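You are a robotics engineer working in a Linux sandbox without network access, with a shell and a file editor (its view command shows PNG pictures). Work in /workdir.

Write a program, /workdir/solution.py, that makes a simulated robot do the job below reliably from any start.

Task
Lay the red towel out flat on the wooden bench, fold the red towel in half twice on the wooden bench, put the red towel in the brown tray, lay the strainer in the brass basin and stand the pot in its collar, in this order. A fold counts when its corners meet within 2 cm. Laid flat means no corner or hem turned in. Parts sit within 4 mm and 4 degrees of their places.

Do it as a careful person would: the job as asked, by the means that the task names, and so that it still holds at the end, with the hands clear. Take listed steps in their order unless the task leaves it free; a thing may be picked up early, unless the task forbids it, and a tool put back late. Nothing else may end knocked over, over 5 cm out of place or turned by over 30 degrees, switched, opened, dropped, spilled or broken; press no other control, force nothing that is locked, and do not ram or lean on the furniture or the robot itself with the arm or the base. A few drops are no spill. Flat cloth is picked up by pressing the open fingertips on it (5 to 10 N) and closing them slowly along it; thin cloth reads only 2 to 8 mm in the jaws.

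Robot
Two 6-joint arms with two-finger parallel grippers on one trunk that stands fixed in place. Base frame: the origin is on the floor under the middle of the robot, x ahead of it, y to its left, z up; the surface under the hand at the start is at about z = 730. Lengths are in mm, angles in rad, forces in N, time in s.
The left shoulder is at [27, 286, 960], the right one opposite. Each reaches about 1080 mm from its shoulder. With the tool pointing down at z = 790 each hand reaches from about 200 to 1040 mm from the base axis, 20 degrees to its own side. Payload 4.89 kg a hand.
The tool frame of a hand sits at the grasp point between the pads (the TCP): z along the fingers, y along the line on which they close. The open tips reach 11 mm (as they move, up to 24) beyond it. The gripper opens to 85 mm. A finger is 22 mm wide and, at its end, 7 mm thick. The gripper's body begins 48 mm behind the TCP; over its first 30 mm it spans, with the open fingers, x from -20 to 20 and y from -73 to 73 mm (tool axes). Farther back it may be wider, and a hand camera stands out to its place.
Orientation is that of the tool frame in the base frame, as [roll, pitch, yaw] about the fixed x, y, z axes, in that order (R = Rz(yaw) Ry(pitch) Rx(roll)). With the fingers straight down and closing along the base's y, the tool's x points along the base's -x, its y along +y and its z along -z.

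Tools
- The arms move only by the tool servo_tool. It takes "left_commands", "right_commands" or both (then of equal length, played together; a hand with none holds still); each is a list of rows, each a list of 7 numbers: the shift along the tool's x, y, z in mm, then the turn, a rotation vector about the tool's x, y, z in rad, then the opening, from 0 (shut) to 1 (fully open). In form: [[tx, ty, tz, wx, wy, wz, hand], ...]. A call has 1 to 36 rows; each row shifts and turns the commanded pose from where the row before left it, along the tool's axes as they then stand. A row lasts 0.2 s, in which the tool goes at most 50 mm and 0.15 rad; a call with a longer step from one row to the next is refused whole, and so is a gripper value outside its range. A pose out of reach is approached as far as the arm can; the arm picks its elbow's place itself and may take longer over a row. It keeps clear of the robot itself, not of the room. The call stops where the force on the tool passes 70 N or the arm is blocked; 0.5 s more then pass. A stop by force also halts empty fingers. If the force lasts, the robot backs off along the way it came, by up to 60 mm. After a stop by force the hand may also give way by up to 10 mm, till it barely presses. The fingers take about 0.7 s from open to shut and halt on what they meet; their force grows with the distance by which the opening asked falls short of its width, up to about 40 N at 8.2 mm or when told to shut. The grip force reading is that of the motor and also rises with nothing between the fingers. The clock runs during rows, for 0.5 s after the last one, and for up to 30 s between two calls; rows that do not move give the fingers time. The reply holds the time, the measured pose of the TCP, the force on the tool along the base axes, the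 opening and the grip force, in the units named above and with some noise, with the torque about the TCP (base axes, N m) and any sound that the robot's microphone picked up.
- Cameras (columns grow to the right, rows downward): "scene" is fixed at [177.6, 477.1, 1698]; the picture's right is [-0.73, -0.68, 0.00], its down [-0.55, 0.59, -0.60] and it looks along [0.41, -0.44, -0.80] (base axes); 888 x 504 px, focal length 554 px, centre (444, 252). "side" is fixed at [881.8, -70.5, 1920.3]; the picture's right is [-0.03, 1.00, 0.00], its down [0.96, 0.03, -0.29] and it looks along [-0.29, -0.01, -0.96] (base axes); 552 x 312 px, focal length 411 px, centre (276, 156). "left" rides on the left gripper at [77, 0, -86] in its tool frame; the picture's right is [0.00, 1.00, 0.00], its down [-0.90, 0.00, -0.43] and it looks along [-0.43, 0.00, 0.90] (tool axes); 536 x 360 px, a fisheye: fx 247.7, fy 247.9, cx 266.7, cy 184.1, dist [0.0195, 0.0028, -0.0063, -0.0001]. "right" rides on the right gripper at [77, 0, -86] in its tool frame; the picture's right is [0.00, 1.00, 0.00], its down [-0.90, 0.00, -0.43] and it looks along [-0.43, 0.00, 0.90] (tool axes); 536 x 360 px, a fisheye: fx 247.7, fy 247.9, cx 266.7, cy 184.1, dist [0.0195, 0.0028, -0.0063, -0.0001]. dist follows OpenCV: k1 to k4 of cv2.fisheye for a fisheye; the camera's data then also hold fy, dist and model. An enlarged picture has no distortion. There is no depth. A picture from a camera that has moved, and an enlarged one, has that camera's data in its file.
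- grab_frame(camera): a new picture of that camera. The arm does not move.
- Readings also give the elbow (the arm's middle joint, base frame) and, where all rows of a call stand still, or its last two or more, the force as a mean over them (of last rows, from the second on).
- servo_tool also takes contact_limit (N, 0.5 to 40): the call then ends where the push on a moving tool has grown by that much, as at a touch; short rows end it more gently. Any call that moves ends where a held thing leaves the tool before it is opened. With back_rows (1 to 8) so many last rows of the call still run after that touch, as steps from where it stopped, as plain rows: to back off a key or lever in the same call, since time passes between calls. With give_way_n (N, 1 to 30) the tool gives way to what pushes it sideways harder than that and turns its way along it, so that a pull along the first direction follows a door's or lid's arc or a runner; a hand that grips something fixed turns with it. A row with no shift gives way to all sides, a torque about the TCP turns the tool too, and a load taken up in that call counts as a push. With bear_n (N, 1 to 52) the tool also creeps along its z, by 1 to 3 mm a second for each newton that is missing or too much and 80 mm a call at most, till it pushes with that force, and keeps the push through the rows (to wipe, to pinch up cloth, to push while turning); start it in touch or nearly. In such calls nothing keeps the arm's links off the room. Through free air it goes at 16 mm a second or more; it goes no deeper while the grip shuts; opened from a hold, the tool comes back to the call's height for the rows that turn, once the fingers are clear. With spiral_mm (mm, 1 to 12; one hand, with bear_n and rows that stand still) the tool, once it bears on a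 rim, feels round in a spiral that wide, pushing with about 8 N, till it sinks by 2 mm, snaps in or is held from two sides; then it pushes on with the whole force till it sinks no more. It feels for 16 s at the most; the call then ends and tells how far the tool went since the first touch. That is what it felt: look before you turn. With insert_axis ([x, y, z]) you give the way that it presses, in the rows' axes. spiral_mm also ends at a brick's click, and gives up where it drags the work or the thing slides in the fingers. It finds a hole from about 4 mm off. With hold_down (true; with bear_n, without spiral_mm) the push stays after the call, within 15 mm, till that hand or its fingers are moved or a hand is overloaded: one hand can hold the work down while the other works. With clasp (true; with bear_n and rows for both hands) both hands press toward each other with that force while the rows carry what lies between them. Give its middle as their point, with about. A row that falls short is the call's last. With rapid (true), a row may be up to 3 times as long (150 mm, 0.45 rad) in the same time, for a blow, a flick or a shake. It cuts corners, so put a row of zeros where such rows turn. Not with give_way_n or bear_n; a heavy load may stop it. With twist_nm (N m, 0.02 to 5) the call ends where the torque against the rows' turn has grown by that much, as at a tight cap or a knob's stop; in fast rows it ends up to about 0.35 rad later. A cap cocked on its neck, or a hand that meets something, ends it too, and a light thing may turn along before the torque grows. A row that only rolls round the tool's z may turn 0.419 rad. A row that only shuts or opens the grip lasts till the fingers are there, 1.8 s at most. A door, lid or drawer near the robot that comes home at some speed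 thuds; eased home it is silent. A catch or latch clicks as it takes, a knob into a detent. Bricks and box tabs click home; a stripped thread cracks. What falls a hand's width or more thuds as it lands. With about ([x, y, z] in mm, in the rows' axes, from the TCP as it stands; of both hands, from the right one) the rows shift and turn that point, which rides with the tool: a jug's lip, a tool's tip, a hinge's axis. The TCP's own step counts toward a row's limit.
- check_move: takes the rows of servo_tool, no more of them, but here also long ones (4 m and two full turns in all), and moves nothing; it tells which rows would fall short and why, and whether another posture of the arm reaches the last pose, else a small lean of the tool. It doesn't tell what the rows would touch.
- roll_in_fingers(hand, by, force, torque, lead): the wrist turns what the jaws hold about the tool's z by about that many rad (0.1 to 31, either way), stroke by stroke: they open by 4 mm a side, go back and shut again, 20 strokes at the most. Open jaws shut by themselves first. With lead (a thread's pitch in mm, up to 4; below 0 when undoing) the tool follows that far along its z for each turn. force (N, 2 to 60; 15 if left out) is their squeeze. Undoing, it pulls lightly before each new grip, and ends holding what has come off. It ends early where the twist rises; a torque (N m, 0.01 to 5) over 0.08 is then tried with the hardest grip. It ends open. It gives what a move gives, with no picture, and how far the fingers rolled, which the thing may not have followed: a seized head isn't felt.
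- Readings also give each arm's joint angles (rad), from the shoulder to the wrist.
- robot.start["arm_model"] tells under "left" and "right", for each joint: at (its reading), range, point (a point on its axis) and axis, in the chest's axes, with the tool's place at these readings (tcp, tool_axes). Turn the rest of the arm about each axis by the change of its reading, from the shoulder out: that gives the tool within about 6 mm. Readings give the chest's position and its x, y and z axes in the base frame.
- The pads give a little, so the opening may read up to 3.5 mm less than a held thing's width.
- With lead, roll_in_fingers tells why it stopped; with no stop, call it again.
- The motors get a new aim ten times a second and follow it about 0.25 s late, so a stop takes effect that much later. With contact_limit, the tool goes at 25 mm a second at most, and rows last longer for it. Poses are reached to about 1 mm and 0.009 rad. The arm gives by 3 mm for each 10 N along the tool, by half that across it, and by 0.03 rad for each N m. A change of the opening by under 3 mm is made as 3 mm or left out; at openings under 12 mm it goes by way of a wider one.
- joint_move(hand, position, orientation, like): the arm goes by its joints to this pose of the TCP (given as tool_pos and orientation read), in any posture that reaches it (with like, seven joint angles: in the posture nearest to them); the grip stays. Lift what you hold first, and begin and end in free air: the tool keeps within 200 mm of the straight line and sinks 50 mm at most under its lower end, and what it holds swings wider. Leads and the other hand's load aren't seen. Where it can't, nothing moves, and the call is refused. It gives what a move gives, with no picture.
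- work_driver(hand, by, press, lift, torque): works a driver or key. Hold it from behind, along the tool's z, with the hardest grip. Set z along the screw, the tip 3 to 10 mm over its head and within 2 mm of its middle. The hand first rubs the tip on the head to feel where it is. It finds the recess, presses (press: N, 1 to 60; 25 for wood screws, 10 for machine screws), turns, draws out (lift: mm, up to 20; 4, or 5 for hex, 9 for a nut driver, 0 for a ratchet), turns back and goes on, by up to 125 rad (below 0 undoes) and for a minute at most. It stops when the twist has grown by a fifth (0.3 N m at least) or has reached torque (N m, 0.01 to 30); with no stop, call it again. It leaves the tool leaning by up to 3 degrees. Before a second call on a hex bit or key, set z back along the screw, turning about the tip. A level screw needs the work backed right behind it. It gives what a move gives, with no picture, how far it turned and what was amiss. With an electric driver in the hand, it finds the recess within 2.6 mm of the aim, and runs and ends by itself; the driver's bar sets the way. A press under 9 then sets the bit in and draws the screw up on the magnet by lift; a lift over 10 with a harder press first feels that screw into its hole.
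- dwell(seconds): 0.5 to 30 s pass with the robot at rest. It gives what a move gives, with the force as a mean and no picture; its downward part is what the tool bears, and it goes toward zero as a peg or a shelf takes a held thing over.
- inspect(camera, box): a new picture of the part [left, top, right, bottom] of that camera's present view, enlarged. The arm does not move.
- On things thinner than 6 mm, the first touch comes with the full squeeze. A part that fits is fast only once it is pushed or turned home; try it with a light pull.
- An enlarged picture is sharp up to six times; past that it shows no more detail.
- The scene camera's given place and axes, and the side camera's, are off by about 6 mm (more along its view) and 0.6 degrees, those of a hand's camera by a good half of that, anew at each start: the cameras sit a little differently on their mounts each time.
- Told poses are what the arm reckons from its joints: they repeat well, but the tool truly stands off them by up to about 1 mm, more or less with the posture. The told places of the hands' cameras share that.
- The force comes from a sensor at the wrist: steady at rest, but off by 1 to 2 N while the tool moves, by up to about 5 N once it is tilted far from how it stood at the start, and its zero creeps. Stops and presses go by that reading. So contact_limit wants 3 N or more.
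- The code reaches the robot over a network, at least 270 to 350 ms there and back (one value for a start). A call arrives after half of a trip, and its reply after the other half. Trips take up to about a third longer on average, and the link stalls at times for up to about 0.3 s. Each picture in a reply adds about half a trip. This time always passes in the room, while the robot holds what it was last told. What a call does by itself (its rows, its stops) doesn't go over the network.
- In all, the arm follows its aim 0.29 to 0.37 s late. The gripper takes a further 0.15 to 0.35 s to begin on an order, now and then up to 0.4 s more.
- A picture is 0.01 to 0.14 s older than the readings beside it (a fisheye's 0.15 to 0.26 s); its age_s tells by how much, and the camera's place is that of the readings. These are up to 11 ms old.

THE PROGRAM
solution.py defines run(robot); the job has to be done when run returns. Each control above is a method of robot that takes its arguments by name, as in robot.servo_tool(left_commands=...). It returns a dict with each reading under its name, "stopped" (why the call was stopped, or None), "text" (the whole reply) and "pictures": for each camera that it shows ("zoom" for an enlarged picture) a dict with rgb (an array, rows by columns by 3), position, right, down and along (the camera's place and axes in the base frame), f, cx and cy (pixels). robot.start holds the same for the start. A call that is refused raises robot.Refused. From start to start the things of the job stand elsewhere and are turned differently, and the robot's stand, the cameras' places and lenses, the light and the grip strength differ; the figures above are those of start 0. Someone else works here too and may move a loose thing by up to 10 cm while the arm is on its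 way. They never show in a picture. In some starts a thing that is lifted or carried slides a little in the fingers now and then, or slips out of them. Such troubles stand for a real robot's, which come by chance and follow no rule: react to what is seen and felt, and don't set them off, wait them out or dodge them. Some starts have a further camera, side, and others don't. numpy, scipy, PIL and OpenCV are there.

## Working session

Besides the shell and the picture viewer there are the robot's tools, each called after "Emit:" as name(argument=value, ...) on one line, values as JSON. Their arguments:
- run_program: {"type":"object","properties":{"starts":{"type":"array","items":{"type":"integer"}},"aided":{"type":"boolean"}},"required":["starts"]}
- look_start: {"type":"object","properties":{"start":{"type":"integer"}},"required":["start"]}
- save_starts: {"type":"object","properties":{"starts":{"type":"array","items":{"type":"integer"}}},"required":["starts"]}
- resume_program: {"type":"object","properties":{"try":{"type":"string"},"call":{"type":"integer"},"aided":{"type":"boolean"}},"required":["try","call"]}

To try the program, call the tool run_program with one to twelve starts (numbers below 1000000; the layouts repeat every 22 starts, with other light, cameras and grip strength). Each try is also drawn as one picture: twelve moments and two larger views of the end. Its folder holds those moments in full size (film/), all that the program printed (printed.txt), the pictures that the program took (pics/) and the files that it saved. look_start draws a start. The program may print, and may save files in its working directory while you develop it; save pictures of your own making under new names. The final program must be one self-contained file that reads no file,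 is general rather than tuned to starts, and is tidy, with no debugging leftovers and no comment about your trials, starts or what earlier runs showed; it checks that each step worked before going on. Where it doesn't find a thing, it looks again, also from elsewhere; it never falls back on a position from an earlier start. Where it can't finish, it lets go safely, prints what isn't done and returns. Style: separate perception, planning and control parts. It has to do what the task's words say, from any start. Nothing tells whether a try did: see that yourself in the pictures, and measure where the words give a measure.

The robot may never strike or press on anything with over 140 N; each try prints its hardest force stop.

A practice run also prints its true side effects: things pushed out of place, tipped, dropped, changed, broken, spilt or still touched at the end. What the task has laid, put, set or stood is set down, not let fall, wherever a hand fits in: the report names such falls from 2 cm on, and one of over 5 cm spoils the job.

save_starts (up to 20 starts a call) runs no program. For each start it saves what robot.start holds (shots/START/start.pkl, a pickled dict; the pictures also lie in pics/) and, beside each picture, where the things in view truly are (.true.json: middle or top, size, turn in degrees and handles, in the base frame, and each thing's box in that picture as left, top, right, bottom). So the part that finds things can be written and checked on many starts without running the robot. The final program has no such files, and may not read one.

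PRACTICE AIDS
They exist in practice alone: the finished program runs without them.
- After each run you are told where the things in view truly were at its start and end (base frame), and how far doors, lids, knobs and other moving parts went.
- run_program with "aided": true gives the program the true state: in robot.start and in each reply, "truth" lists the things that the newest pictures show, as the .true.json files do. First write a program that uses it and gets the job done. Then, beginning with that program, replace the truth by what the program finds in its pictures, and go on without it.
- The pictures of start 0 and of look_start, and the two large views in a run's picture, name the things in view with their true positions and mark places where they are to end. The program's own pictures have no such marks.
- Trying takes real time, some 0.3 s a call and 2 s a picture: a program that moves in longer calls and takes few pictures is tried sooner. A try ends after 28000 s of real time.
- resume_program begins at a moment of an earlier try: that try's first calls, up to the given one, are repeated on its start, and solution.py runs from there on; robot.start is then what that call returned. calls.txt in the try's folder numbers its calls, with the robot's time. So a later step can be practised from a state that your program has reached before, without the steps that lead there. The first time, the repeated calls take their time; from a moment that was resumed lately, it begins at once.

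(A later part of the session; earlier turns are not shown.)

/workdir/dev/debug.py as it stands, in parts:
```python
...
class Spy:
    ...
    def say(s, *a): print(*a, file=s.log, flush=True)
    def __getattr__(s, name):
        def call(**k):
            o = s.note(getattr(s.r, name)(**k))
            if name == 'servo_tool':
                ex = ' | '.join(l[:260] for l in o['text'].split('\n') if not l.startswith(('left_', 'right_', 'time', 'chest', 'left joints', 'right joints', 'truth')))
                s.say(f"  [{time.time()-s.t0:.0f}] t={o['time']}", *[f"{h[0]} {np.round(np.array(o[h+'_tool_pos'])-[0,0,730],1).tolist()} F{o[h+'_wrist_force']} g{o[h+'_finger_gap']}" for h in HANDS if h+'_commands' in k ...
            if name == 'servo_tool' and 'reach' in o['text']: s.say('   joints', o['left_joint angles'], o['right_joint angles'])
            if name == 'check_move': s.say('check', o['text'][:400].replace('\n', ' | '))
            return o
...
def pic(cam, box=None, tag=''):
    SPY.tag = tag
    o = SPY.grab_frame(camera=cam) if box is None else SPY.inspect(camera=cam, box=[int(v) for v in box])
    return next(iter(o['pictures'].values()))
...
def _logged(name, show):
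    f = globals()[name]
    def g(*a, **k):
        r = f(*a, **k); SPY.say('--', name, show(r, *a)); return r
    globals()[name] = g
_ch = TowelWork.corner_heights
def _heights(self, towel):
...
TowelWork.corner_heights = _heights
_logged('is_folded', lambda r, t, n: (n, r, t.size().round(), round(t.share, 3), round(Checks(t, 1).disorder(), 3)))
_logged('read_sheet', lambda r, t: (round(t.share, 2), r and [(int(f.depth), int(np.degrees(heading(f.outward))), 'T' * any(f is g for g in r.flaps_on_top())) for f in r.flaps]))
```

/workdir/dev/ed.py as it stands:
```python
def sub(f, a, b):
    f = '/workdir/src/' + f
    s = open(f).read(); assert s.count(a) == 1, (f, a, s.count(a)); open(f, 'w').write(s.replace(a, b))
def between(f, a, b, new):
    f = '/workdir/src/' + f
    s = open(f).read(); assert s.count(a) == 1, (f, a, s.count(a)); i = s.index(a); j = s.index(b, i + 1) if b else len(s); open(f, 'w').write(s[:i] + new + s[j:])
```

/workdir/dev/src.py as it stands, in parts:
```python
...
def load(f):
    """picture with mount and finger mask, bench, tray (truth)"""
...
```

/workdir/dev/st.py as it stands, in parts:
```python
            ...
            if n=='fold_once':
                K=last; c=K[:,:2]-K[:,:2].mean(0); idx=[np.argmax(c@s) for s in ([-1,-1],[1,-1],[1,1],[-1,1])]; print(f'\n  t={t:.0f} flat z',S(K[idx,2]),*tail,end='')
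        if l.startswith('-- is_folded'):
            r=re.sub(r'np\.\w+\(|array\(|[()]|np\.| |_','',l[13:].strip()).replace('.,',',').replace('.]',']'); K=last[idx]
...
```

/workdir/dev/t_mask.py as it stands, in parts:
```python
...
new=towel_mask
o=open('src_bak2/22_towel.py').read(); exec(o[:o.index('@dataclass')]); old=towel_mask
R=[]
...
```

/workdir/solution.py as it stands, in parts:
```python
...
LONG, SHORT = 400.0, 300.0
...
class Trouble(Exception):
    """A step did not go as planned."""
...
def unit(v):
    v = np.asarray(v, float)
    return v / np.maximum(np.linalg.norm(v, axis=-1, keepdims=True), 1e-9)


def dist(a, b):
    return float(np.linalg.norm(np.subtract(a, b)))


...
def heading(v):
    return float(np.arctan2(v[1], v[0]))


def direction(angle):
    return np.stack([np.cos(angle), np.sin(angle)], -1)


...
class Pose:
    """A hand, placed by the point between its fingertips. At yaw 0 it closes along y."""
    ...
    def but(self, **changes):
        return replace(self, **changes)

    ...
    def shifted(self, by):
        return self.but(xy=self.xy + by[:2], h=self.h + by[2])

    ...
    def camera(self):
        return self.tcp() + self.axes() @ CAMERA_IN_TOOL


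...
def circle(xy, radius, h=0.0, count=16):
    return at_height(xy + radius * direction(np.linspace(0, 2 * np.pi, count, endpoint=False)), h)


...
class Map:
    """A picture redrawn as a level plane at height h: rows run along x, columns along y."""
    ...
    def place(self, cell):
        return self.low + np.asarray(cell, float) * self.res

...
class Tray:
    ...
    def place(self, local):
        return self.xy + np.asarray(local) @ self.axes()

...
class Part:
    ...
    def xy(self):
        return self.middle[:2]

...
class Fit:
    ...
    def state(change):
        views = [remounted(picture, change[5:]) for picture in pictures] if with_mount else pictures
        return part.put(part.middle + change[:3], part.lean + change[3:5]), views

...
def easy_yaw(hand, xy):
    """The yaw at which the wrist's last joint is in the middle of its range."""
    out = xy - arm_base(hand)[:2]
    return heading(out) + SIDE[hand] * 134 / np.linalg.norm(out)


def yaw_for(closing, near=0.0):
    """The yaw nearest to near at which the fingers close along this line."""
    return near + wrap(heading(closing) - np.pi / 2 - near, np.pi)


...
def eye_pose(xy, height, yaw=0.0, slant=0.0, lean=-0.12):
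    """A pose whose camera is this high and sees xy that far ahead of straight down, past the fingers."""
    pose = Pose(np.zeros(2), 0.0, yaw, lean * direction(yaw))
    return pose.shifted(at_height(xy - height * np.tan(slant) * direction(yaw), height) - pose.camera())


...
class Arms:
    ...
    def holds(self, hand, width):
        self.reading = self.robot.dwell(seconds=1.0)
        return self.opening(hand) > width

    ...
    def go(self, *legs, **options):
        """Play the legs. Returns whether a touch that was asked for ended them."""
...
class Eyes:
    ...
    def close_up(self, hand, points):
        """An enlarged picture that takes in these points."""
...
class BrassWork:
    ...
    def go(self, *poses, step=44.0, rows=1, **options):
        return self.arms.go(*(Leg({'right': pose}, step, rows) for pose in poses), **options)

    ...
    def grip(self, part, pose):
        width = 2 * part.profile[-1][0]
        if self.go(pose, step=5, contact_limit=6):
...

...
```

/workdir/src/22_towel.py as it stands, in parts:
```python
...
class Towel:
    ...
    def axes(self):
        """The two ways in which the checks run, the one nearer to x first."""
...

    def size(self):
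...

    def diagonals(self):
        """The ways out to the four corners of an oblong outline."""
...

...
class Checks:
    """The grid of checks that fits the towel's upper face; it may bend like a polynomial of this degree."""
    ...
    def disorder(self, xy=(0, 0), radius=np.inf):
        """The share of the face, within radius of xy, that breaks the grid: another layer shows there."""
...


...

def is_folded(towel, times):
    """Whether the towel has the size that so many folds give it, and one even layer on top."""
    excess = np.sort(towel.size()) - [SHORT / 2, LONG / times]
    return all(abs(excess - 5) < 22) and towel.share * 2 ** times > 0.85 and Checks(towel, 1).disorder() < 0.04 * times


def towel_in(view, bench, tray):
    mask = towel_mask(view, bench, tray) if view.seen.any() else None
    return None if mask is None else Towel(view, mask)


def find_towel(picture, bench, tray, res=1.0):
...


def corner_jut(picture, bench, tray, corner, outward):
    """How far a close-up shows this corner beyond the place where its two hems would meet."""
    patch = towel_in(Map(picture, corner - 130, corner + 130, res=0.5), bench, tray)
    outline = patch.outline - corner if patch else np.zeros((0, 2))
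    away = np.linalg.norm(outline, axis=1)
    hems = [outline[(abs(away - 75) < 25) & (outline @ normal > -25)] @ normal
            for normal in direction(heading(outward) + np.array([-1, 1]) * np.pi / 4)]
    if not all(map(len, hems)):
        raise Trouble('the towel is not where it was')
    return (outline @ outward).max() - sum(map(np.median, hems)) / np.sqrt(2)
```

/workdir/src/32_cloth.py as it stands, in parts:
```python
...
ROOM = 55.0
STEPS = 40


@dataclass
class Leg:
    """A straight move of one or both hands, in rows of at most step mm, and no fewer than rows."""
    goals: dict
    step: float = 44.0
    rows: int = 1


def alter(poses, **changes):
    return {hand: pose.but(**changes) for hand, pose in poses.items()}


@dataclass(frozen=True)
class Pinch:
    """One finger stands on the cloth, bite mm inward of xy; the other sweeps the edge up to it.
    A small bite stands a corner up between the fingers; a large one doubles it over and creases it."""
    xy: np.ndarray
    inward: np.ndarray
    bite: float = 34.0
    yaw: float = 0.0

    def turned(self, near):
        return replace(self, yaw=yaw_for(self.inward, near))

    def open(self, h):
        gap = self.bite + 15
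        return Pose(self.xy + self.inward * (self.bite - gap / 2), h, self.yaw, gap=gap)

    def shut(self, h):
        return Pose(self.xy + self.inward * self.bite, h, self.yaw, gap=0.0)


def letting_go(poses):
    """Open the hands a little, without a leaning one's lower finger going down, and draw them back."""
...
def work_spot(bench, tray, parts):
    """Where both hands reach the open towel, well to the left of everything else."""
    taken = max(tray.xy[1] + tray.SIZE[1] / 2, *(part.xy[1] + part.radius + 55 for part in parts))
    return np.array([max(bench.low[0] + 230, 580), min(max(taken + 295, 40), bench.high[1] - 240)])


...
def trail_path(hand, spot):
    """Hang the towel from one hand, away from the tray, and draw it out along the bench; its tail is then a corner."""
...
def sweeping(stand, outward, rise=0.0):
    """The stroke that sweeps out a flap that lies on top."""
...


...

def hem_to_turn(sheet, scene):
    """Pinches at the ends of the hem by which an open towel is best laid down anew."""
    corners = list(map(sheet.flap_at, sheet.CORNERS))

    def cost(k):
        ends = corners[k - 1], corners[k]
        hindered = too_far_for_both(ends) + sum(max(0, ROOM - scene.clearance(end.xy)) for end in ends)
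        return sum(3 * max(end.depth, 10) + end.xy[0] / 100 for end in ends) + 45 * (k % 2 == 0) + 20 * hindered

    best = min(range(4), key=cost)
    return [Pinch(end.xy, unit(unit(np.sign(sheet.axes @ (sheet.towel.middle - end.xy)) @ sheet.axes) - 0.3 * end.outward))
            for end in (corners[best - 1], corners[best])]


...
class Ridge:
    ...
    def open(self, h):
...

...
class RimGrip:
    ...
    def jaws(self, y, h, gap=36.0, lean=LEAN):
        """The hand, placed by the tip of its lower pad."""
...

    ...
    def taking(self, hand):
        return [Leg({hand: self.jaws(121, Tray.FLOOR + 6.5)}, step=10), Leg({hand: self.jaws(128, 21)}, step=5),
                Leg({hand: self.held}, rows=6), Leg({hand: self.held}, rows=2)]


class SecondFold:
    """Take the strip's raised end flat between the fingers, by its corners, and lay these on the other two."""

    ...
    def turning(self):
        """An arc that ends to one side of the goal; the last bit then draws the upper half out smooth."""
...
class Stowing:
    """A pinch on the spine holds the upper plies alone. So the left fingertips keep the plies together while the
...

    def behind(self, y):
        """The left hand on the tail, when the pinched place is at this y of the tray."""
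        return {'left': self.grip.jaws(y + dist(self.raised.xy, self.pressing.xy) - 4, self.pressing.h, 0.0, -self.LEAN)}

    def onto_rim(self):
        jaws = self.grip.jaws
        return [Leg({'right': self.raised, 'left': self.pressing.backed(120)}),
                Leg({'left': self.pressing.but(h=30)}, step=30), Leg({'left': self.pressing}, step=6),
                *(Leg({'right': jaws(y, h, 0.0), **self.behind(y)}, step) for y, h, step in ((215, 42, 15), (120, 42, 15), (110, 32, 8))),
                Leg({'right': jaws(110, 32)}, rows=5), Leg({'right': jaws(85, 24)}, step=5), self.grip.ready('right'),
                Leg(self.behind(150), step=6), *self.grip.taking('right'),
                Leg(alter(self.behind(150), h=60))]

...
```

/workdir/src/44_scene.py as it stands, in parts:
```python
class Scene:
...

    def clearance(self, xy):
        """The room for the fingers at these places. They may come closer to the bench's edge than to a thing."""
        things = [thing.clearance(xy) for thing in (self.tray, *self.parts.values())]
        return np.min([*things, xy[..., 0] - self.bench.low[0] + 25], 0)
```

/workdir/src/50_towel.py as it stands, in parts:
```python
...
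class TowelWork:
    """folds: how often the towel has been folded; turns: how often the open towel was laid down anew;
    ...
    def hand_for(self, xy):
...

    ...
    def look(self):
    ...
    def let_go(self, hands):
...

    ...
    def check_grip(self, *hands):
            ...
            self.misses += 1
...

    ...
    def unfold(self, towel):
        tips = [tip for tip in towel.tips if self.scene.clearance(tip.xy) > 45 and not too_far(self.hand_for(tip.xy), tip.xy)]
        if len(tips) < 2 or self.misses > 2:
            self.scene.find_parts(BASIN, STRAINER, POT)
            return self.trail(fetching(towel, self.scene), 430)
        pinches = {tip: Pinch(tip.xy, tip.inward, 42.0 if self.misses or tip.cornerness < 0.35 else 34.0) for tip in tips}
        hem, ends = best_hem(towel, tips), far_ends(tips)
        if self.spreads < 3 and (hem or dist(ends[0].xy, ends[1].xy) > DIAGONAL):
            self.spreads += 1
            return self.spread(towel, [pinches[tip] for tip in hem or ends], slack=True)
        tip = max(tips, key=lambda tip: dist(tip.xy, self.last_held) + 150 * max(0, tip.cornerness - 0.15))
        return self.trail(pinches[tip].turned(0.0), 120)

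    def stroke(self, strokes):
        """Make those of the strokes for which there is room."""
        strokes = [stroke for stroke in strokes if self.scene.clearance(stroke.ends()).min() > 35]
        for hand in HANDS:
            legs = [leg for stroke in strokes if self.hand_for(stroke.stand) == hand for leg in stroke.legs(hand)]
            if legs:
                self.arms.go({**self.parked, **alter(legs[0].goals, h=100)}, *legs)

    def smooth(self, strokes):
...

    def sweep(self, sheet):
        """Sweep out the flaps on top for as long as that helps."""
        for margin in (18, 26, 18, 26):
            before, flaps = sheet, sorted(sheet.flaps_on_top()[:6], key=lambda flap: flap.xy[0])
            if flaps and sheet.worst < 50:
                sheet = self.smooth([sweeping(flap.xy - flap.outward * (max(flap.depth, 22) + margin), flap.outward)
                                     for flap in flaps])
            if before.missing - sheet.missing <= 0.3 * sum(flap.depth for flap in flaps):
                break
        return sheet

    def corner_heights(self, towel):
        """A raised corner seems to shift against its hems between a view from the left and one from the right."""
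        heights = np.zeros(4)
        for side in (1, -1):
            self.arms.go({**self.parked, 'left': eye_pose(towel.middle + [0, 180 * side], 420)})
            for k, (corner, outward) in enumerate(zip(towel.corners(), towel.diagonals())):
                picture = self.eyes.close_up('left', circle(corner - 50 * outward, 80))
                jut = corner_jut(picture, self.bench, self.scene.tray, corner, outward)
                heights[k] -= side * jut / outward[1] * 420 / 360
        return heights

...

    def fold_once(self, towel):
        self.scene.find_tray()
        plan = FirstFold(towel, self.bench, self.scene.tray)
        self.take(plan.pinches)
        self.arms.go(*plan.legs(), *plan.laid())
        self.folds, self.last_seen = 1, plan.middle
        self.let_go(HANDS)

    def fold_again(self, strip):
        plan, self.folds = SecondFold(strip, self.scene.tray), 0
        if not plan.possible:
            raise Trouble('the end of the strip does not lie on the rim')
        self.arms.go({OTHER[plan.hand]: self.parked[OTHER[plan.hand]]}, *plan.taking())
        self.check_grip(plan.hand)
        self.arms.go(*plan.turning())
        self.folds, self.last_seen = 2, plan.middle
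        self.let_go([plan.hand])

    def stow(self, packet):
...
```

View /workdir/dev/m.png

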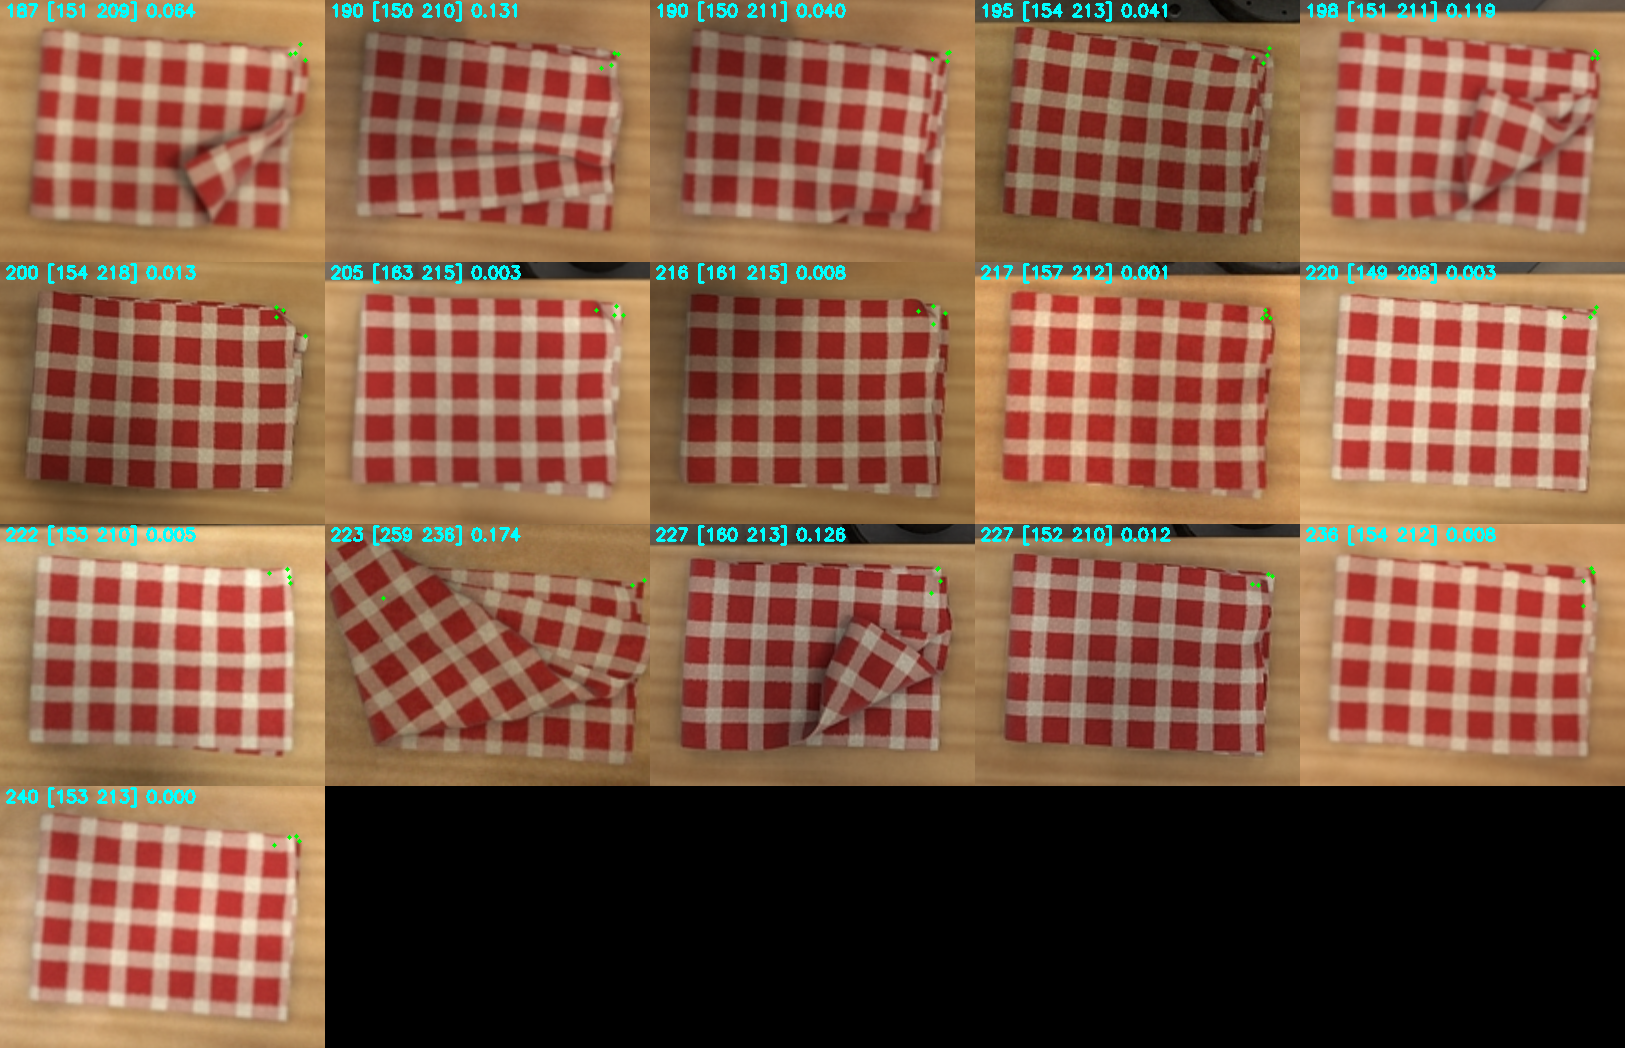

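```bash
cd /workdir && cat > /tmp/e.py <<'EOF'
exec(open('/workdir/dev/ed.py').read())
sub('22_towel.py', "Map(picture, corner - 130, corner + 130, res=0.5)", "Map(picture, np.maximum(corner - 130, bench.low), np.minimum(corner + 130, bench.high), res=0.5)")
sub('32_cloth.py', "bench.high[1] - 240)])", "bench.high[1] - 255)])")
between('32_cloth.py', "@dataclass\nclass Stroke", "def hem_to_turn", '''@dataclass
class Stroke:
    """One finger stands on the cloth, inside mm inward of xy; the other slides outward as the hand opens.
    This sweeps out a flap that lies on top, and smooths a crease. rise is the slope by which it goes more lightly."""
    xy: np.ndarray
    outward: np.ndarray
    inside: float = 55.0
    rise: float = 0.0
    LENGTH = 76.0

    def ends(self):
        return self.xy + np.outer([-self.inside, self.LENGTH - self.inside], self.outward)

    def legs(self, hand):
        yaw = yaw_for(self.outward, easy_yaw(hand, self.xy))

        def at(gap, h):
            half = gap / 2 + 7
            lean = max(0.35 / half + half / 4000, self.rise)
            return {hand: Pose(self.xy + self.outward * (gap / 2 - self.inside), h + half * lean, yaw, self.outward * lean, gap)}

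        return [Leg(at(0, 45), rows=4), Leg(at(0, 12)), Leg(at(0, -1), step=6),
                *(Leg(at(gap, -1)) for gap in np.linspace(14, self.LENGTH, 10)), Leg(at(self.LENGTH, -1)), Leg(at(self.LENGTH, 45))]


def tidying(packet):
    """Strokes that sweep out the end of the first fold if it has flopped over, and smooth the corners that meet."""
    corners, outward = packet.corners(), np.array([0.8, 0.6]) @ packet.axes()
    flopped = [Stroke(corners[3], outward, inside) for inside in (150, 88, 50) if Checks(packet, 1).disorder() > 0.03]
    return [*flopped, Stroke(corners[1], packet.diagonals()[1], 58, rise=0.025)]


''')
sub('32_cloth.py', "ROOM - scene.clearance(end.xy)", "ROOM - scene.room(end.xy)")
sub('32_cloth.py', '''    def behind(self, y):
        """The left hand on the tail, when the pinched place is at this y of the tray."""
        return {'left': self.grip.jaws(y + dist(self.raised.xy, self.pressing.xy) - 4, self.pressing.h, 0.0, -self.LEAN)}''', '''    def behind(self, y, h=35):
        """The left hand on the tail, when the pinched place is at this y of the tray and this high."""
        back = np.sqrt(dist(self.raised.xy, self.pressing.xy) ** 2 - h ** 2)
        return {'left': self.grip.jaws(y + back, self.pressing.h, 0.0, -self.LEAN)}''')
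sub('32_cloth.py', "**self.behind(y)}, step) for y, h, step in ((215, 42, 15), (120, 42, 15), (110, 32, 8))),", "**self.behind(y, h)}, step) for y, h, step in ((215, 56, 15), (120, 54, 15), (110, 32, 8))),")
between('44_scene.py', "    def clearance", None, '''    def clearance(self, xy):
        return np.min([thing.clearance(xy) for thing in (self.tray, *self.parts.values())], 0)

    def room(self, xy):
        """The room for a pinch at this place. It may come closer to the bench's edge than to a thing."""
        return min(self.clearance(xy), xy[0] - self.bench.low[0] + 25)


''')
sub('50_towel.py', "if self.scene.clearance(tip.xy) > 45", "if self.scene.room(tip.xy) > 45")
sub('50_towel.py', "self.hand_for(stroke.stand) == hand", "self.hand_for(stroke.xy) == hand")
sub('50_towel.py', '''self.smooth([sweeping(flap.xy - flap.outward * (max(flap.depth, 22) + margin), flap.outward)
                                     for flap in flaps])''', '''self.smooth([Stroke(flap.xy, flap.outward, max(flap.depth, 22) + margin) for flap in flaps])''')
between('50_towel.py', "    def corner_heights", "    def fold_once", '''    def corner_faults(self, towel):
        """How high each corner stands and how far it is drawn in, by a close-up from the left and one from the right."""
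        juts = []
        for aside in (180, -180):
            self.arms.go({**self.parked, 'left': eye_pose(towel.middle + [0, aside], 420)})
            juts.append([corner_jut(self.eyes.close_up('left', circle(corner - 50 * outward, 80)),
                                    self.bench, self.scene.tray, corner, outward)
                         for corner, outward in zip(towel.corners(), towel.diagonals())])
        return np.diff(juts, axis=0)[0] / towel.diagonals()[:, 1] * 420 / 360, -np.mean(juts, 0)

    def flatten(self, sheet):
        """Smooth the open towel. Returns it as it then lies, and whether that is flat and in place for folding."""
        sheet, leeway = self.sweep(sheet), min(self.turns, 8) / 2
        if sheet.worst > 24 or abs(sheet.axes[1][1]) < 0.95 or dist(sheet.towel.middle, self.spot) > 70:
            return sheet, False
        faulty = np.ones(4, bool)
        for _ in range(2):
            sheet = self.smooth(list(map(Stroke, sheet.towel.corners()[faulty], sheet.towel.diagonals()[faulty])))
            raised, drawn_in = self.corner_faults(sheet.towel)
            faulty = (raised > 8 + leeway) | (drawn_in > 10 + leeway)
            if not faulty.any():
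                return sheet, sheet.worst < 10 + leeway
        return sheet, False

''')
sub('50_towel.py', '''        self.check_grip(plan.hand)
        self.arms.go(*plan.turning())
        self.folds, self.last_seen = 2, plan.middle
        self.let_go([plan.hand])
''', '''        if not self.arms.holds(plan.hand, TWO_PLIES):
            self.folds = int(self.misses < 2)
            self.misses += 1
            self.arms.go(*plan.grip.leaving(plan.hand))
            raise Trouble('the two plies were not caught')
        self.arms.go(*plan.turning())
        self.folds, self.misses, self.last_seen = 2, 0, plan.middle
        self.let_go([plan.hand])
        if has_size(packet := self.look(), 2):
            self.stroke(tidying(packet))
''')
sub('32_cloth.py', "STEPS = 40", "STEPS = 40\nTWO_PLIES = 1.65")
sub('32_cloth.py', '''                Leg({hand: self.held}, rows=6), Leg({hand: self.held}, rows=2)]
''', '''                Leg({hand: self.held}, rows=6), Leg({hand: self.held}, rows=2)]

    def leaving(self, hand):
        return [Leg({hand: self.jaws(128, 21)}, rows=5), Leg({hand: self.jaws(75, 24)}, step=10), Leg({hand: self.jaws(70, 100)})]
''')
between('22_towel.py', "def is_folded", "def towel_in", '''def has_size(towel, folds):
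    return all(abs(np.sort(towel.size()) - [SHORT / 2, LONG / folds] - 5) < 22) and towel.share * 2 ** folds > 0.85


def is_folded(towel, times):
    """Whether the towel has the size that so many folds give it, and one even layer on top."""
    return has_size(towel, times) and Checks(towel, 1).disorder() < 0.045


''')
s=open('/workdir/dev/debug.py').read()
i=s.index('_ch = TowelWork'); j=s.index("_logged('is_folded'")
s=s[:i]+'''_ch = TowelWork.corner_faults
def _heights(self, towel):
    SPY.tag = 'curls'; SPY.say('== curls'); r = _ch(self, towel)
    K = np.array(SPY.truth.get('red towel', {}).get('own_corners', np.zeros((4, 3))))
    SPY.say('-- corner_heights', r[0].round(1).tolist(), [int(K[np.argmin(np.linalg.norm(K[:, :2]-c, axis=1)), 2]-730) for c in towel.corners()], r[1].round(1).tolist(), towel.corners().round().tolist(), round(heading(towel.axes()[0]), 3)); return r
TowelWork.corner_faults = _heights
_logged('tidying', lambda r, t: (len(r), is_folded(t, 2)))
'''+s[j:]
s=s.replace("if name == 'check_move'", "if name == 'dwell': s.say('  dwell', o['left_finger_gap'], o['right_finger_gap'])\n            if name == 'check_move'")
open('/workdir/dev/debug.py','w').write(s)
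EOF
python3 /tmp/e.py
cat > dev/lim3.py <<'EOF'
def near(w, xy, yaw, hand='left', d=130, lean=.55):
    a = w.arms; P = Pose(np.zeros(2), 0, yaw, lean*direction(yaw))
    ray = P.axes() @ unit([-.12, 0, 1]); P = P.shifted(np.array([*xy, 735]) - (d+75)*ray - P.camera())
    a.go({**w.parked, hand: P.but(h=P.h+60)}, {hand: P}); SPY.tag = 'z'; return w.eyes.close_up(hand, circle(xy, 45, 5))
_go = Arms.go
def _go2(self, *legs, **k):
    if SPY.tag == 'fold_again' and len(legs) == 8:
        hand = next(iter(legs[1].goals)); _go(self, *legs[:4]); pic(hand, [117, 70, 417, 290], 'rdy'); r = _go(self, *legs[4:]); pic(hand, [117, 70, 417, 290], 'held'); SPY.tag = 'fold_again'; return r
    return _go(self, *legs, **k)
Arms.go = _go2
_step = TowelWork.step
def _limited(self):
    if SPY.state['time'] > TMAX and not self.folds: raise RuntimeError('time')
    return _step(self)
TowelWork.step = _limited
TMAX = 450
EOF
sed -i "s/if l.startswith('-- is_folded'):/if l.startswith('-- corner_h'): cf=[np.array(eval(x))[[0,2,3,1]].round().astype(int) for x in re.findall(r'\\\\[[^\\\\[\\\\]]*\\\\]',l)[:3]]\n        if l.startswith('-- is_folded'):/; s/S(K\[idx,2\]),\*tail,end='')/S(K[idx,2]),'h',S(cf[0]),'in',S(cf[2]),end='')/" dev/st.py
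cat > dev/s.sh <<'EOF'
#!/bin/bash
cd /workdir; python3 dev/st.py "$@" | sed -e 's/stopped in row [0-9]* //g; s/the held thing left the tool[^}]*/SLIP/g; s/the cloth was not caught/MISS/g; s/the force on the tool passed[^}]*/FORCE/g; s/ hand)://g; s/{try_to_stack ([^}]*}//g' | cut -c1-${W:-400}
EOF
chmod +x dev/s.sh; dev/mk.sh dev/lim3.py; cat > /tmp/t.py <<'EOF'
exec(open('/workdir/dev/src.py').read())
q,b,tr=load(sorted(glob.glob('runs/119_start227/p*fold_again*'))[0]); t=find_towel(q,b,tr); print(has_size(t,2),is_folded(t,2),[(s.ends().round().tolist(),len(s.legs('left'))) for s in tidying(t)],t.corners().round())
S=Stowing(t,tr); print(len(S.onto_rim()),len(trail_path('right',np.array([580,40.]))))
q,b,tr=load(glob.glob('runs/119_start234/p091*')[0]); print(corner_jut(q,b,tr,np.array([467,288.]),unit([-1,1.1])))
EOF
python3 /tmp/t.py; python3 -m pyflakes solution.py 2>/dev/null | head; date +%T
```

```text
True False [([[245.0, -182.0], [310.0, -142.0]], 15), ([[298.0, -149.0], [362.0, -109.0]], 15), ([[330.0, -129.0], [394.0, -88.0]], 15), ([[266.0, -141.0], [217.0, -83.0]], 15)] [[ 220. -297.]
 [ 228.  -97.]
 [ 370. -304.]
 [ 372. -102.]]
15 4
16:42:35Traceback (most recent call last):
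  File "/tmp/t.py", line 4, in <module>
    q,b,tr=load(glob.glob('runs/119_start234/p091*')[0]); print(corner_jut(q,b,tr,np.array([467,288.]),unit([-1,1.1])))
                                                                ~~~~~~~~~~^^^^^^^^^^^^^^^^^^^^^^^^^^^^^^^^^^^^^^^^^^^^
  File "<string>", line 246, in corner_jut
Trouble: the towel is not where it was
```

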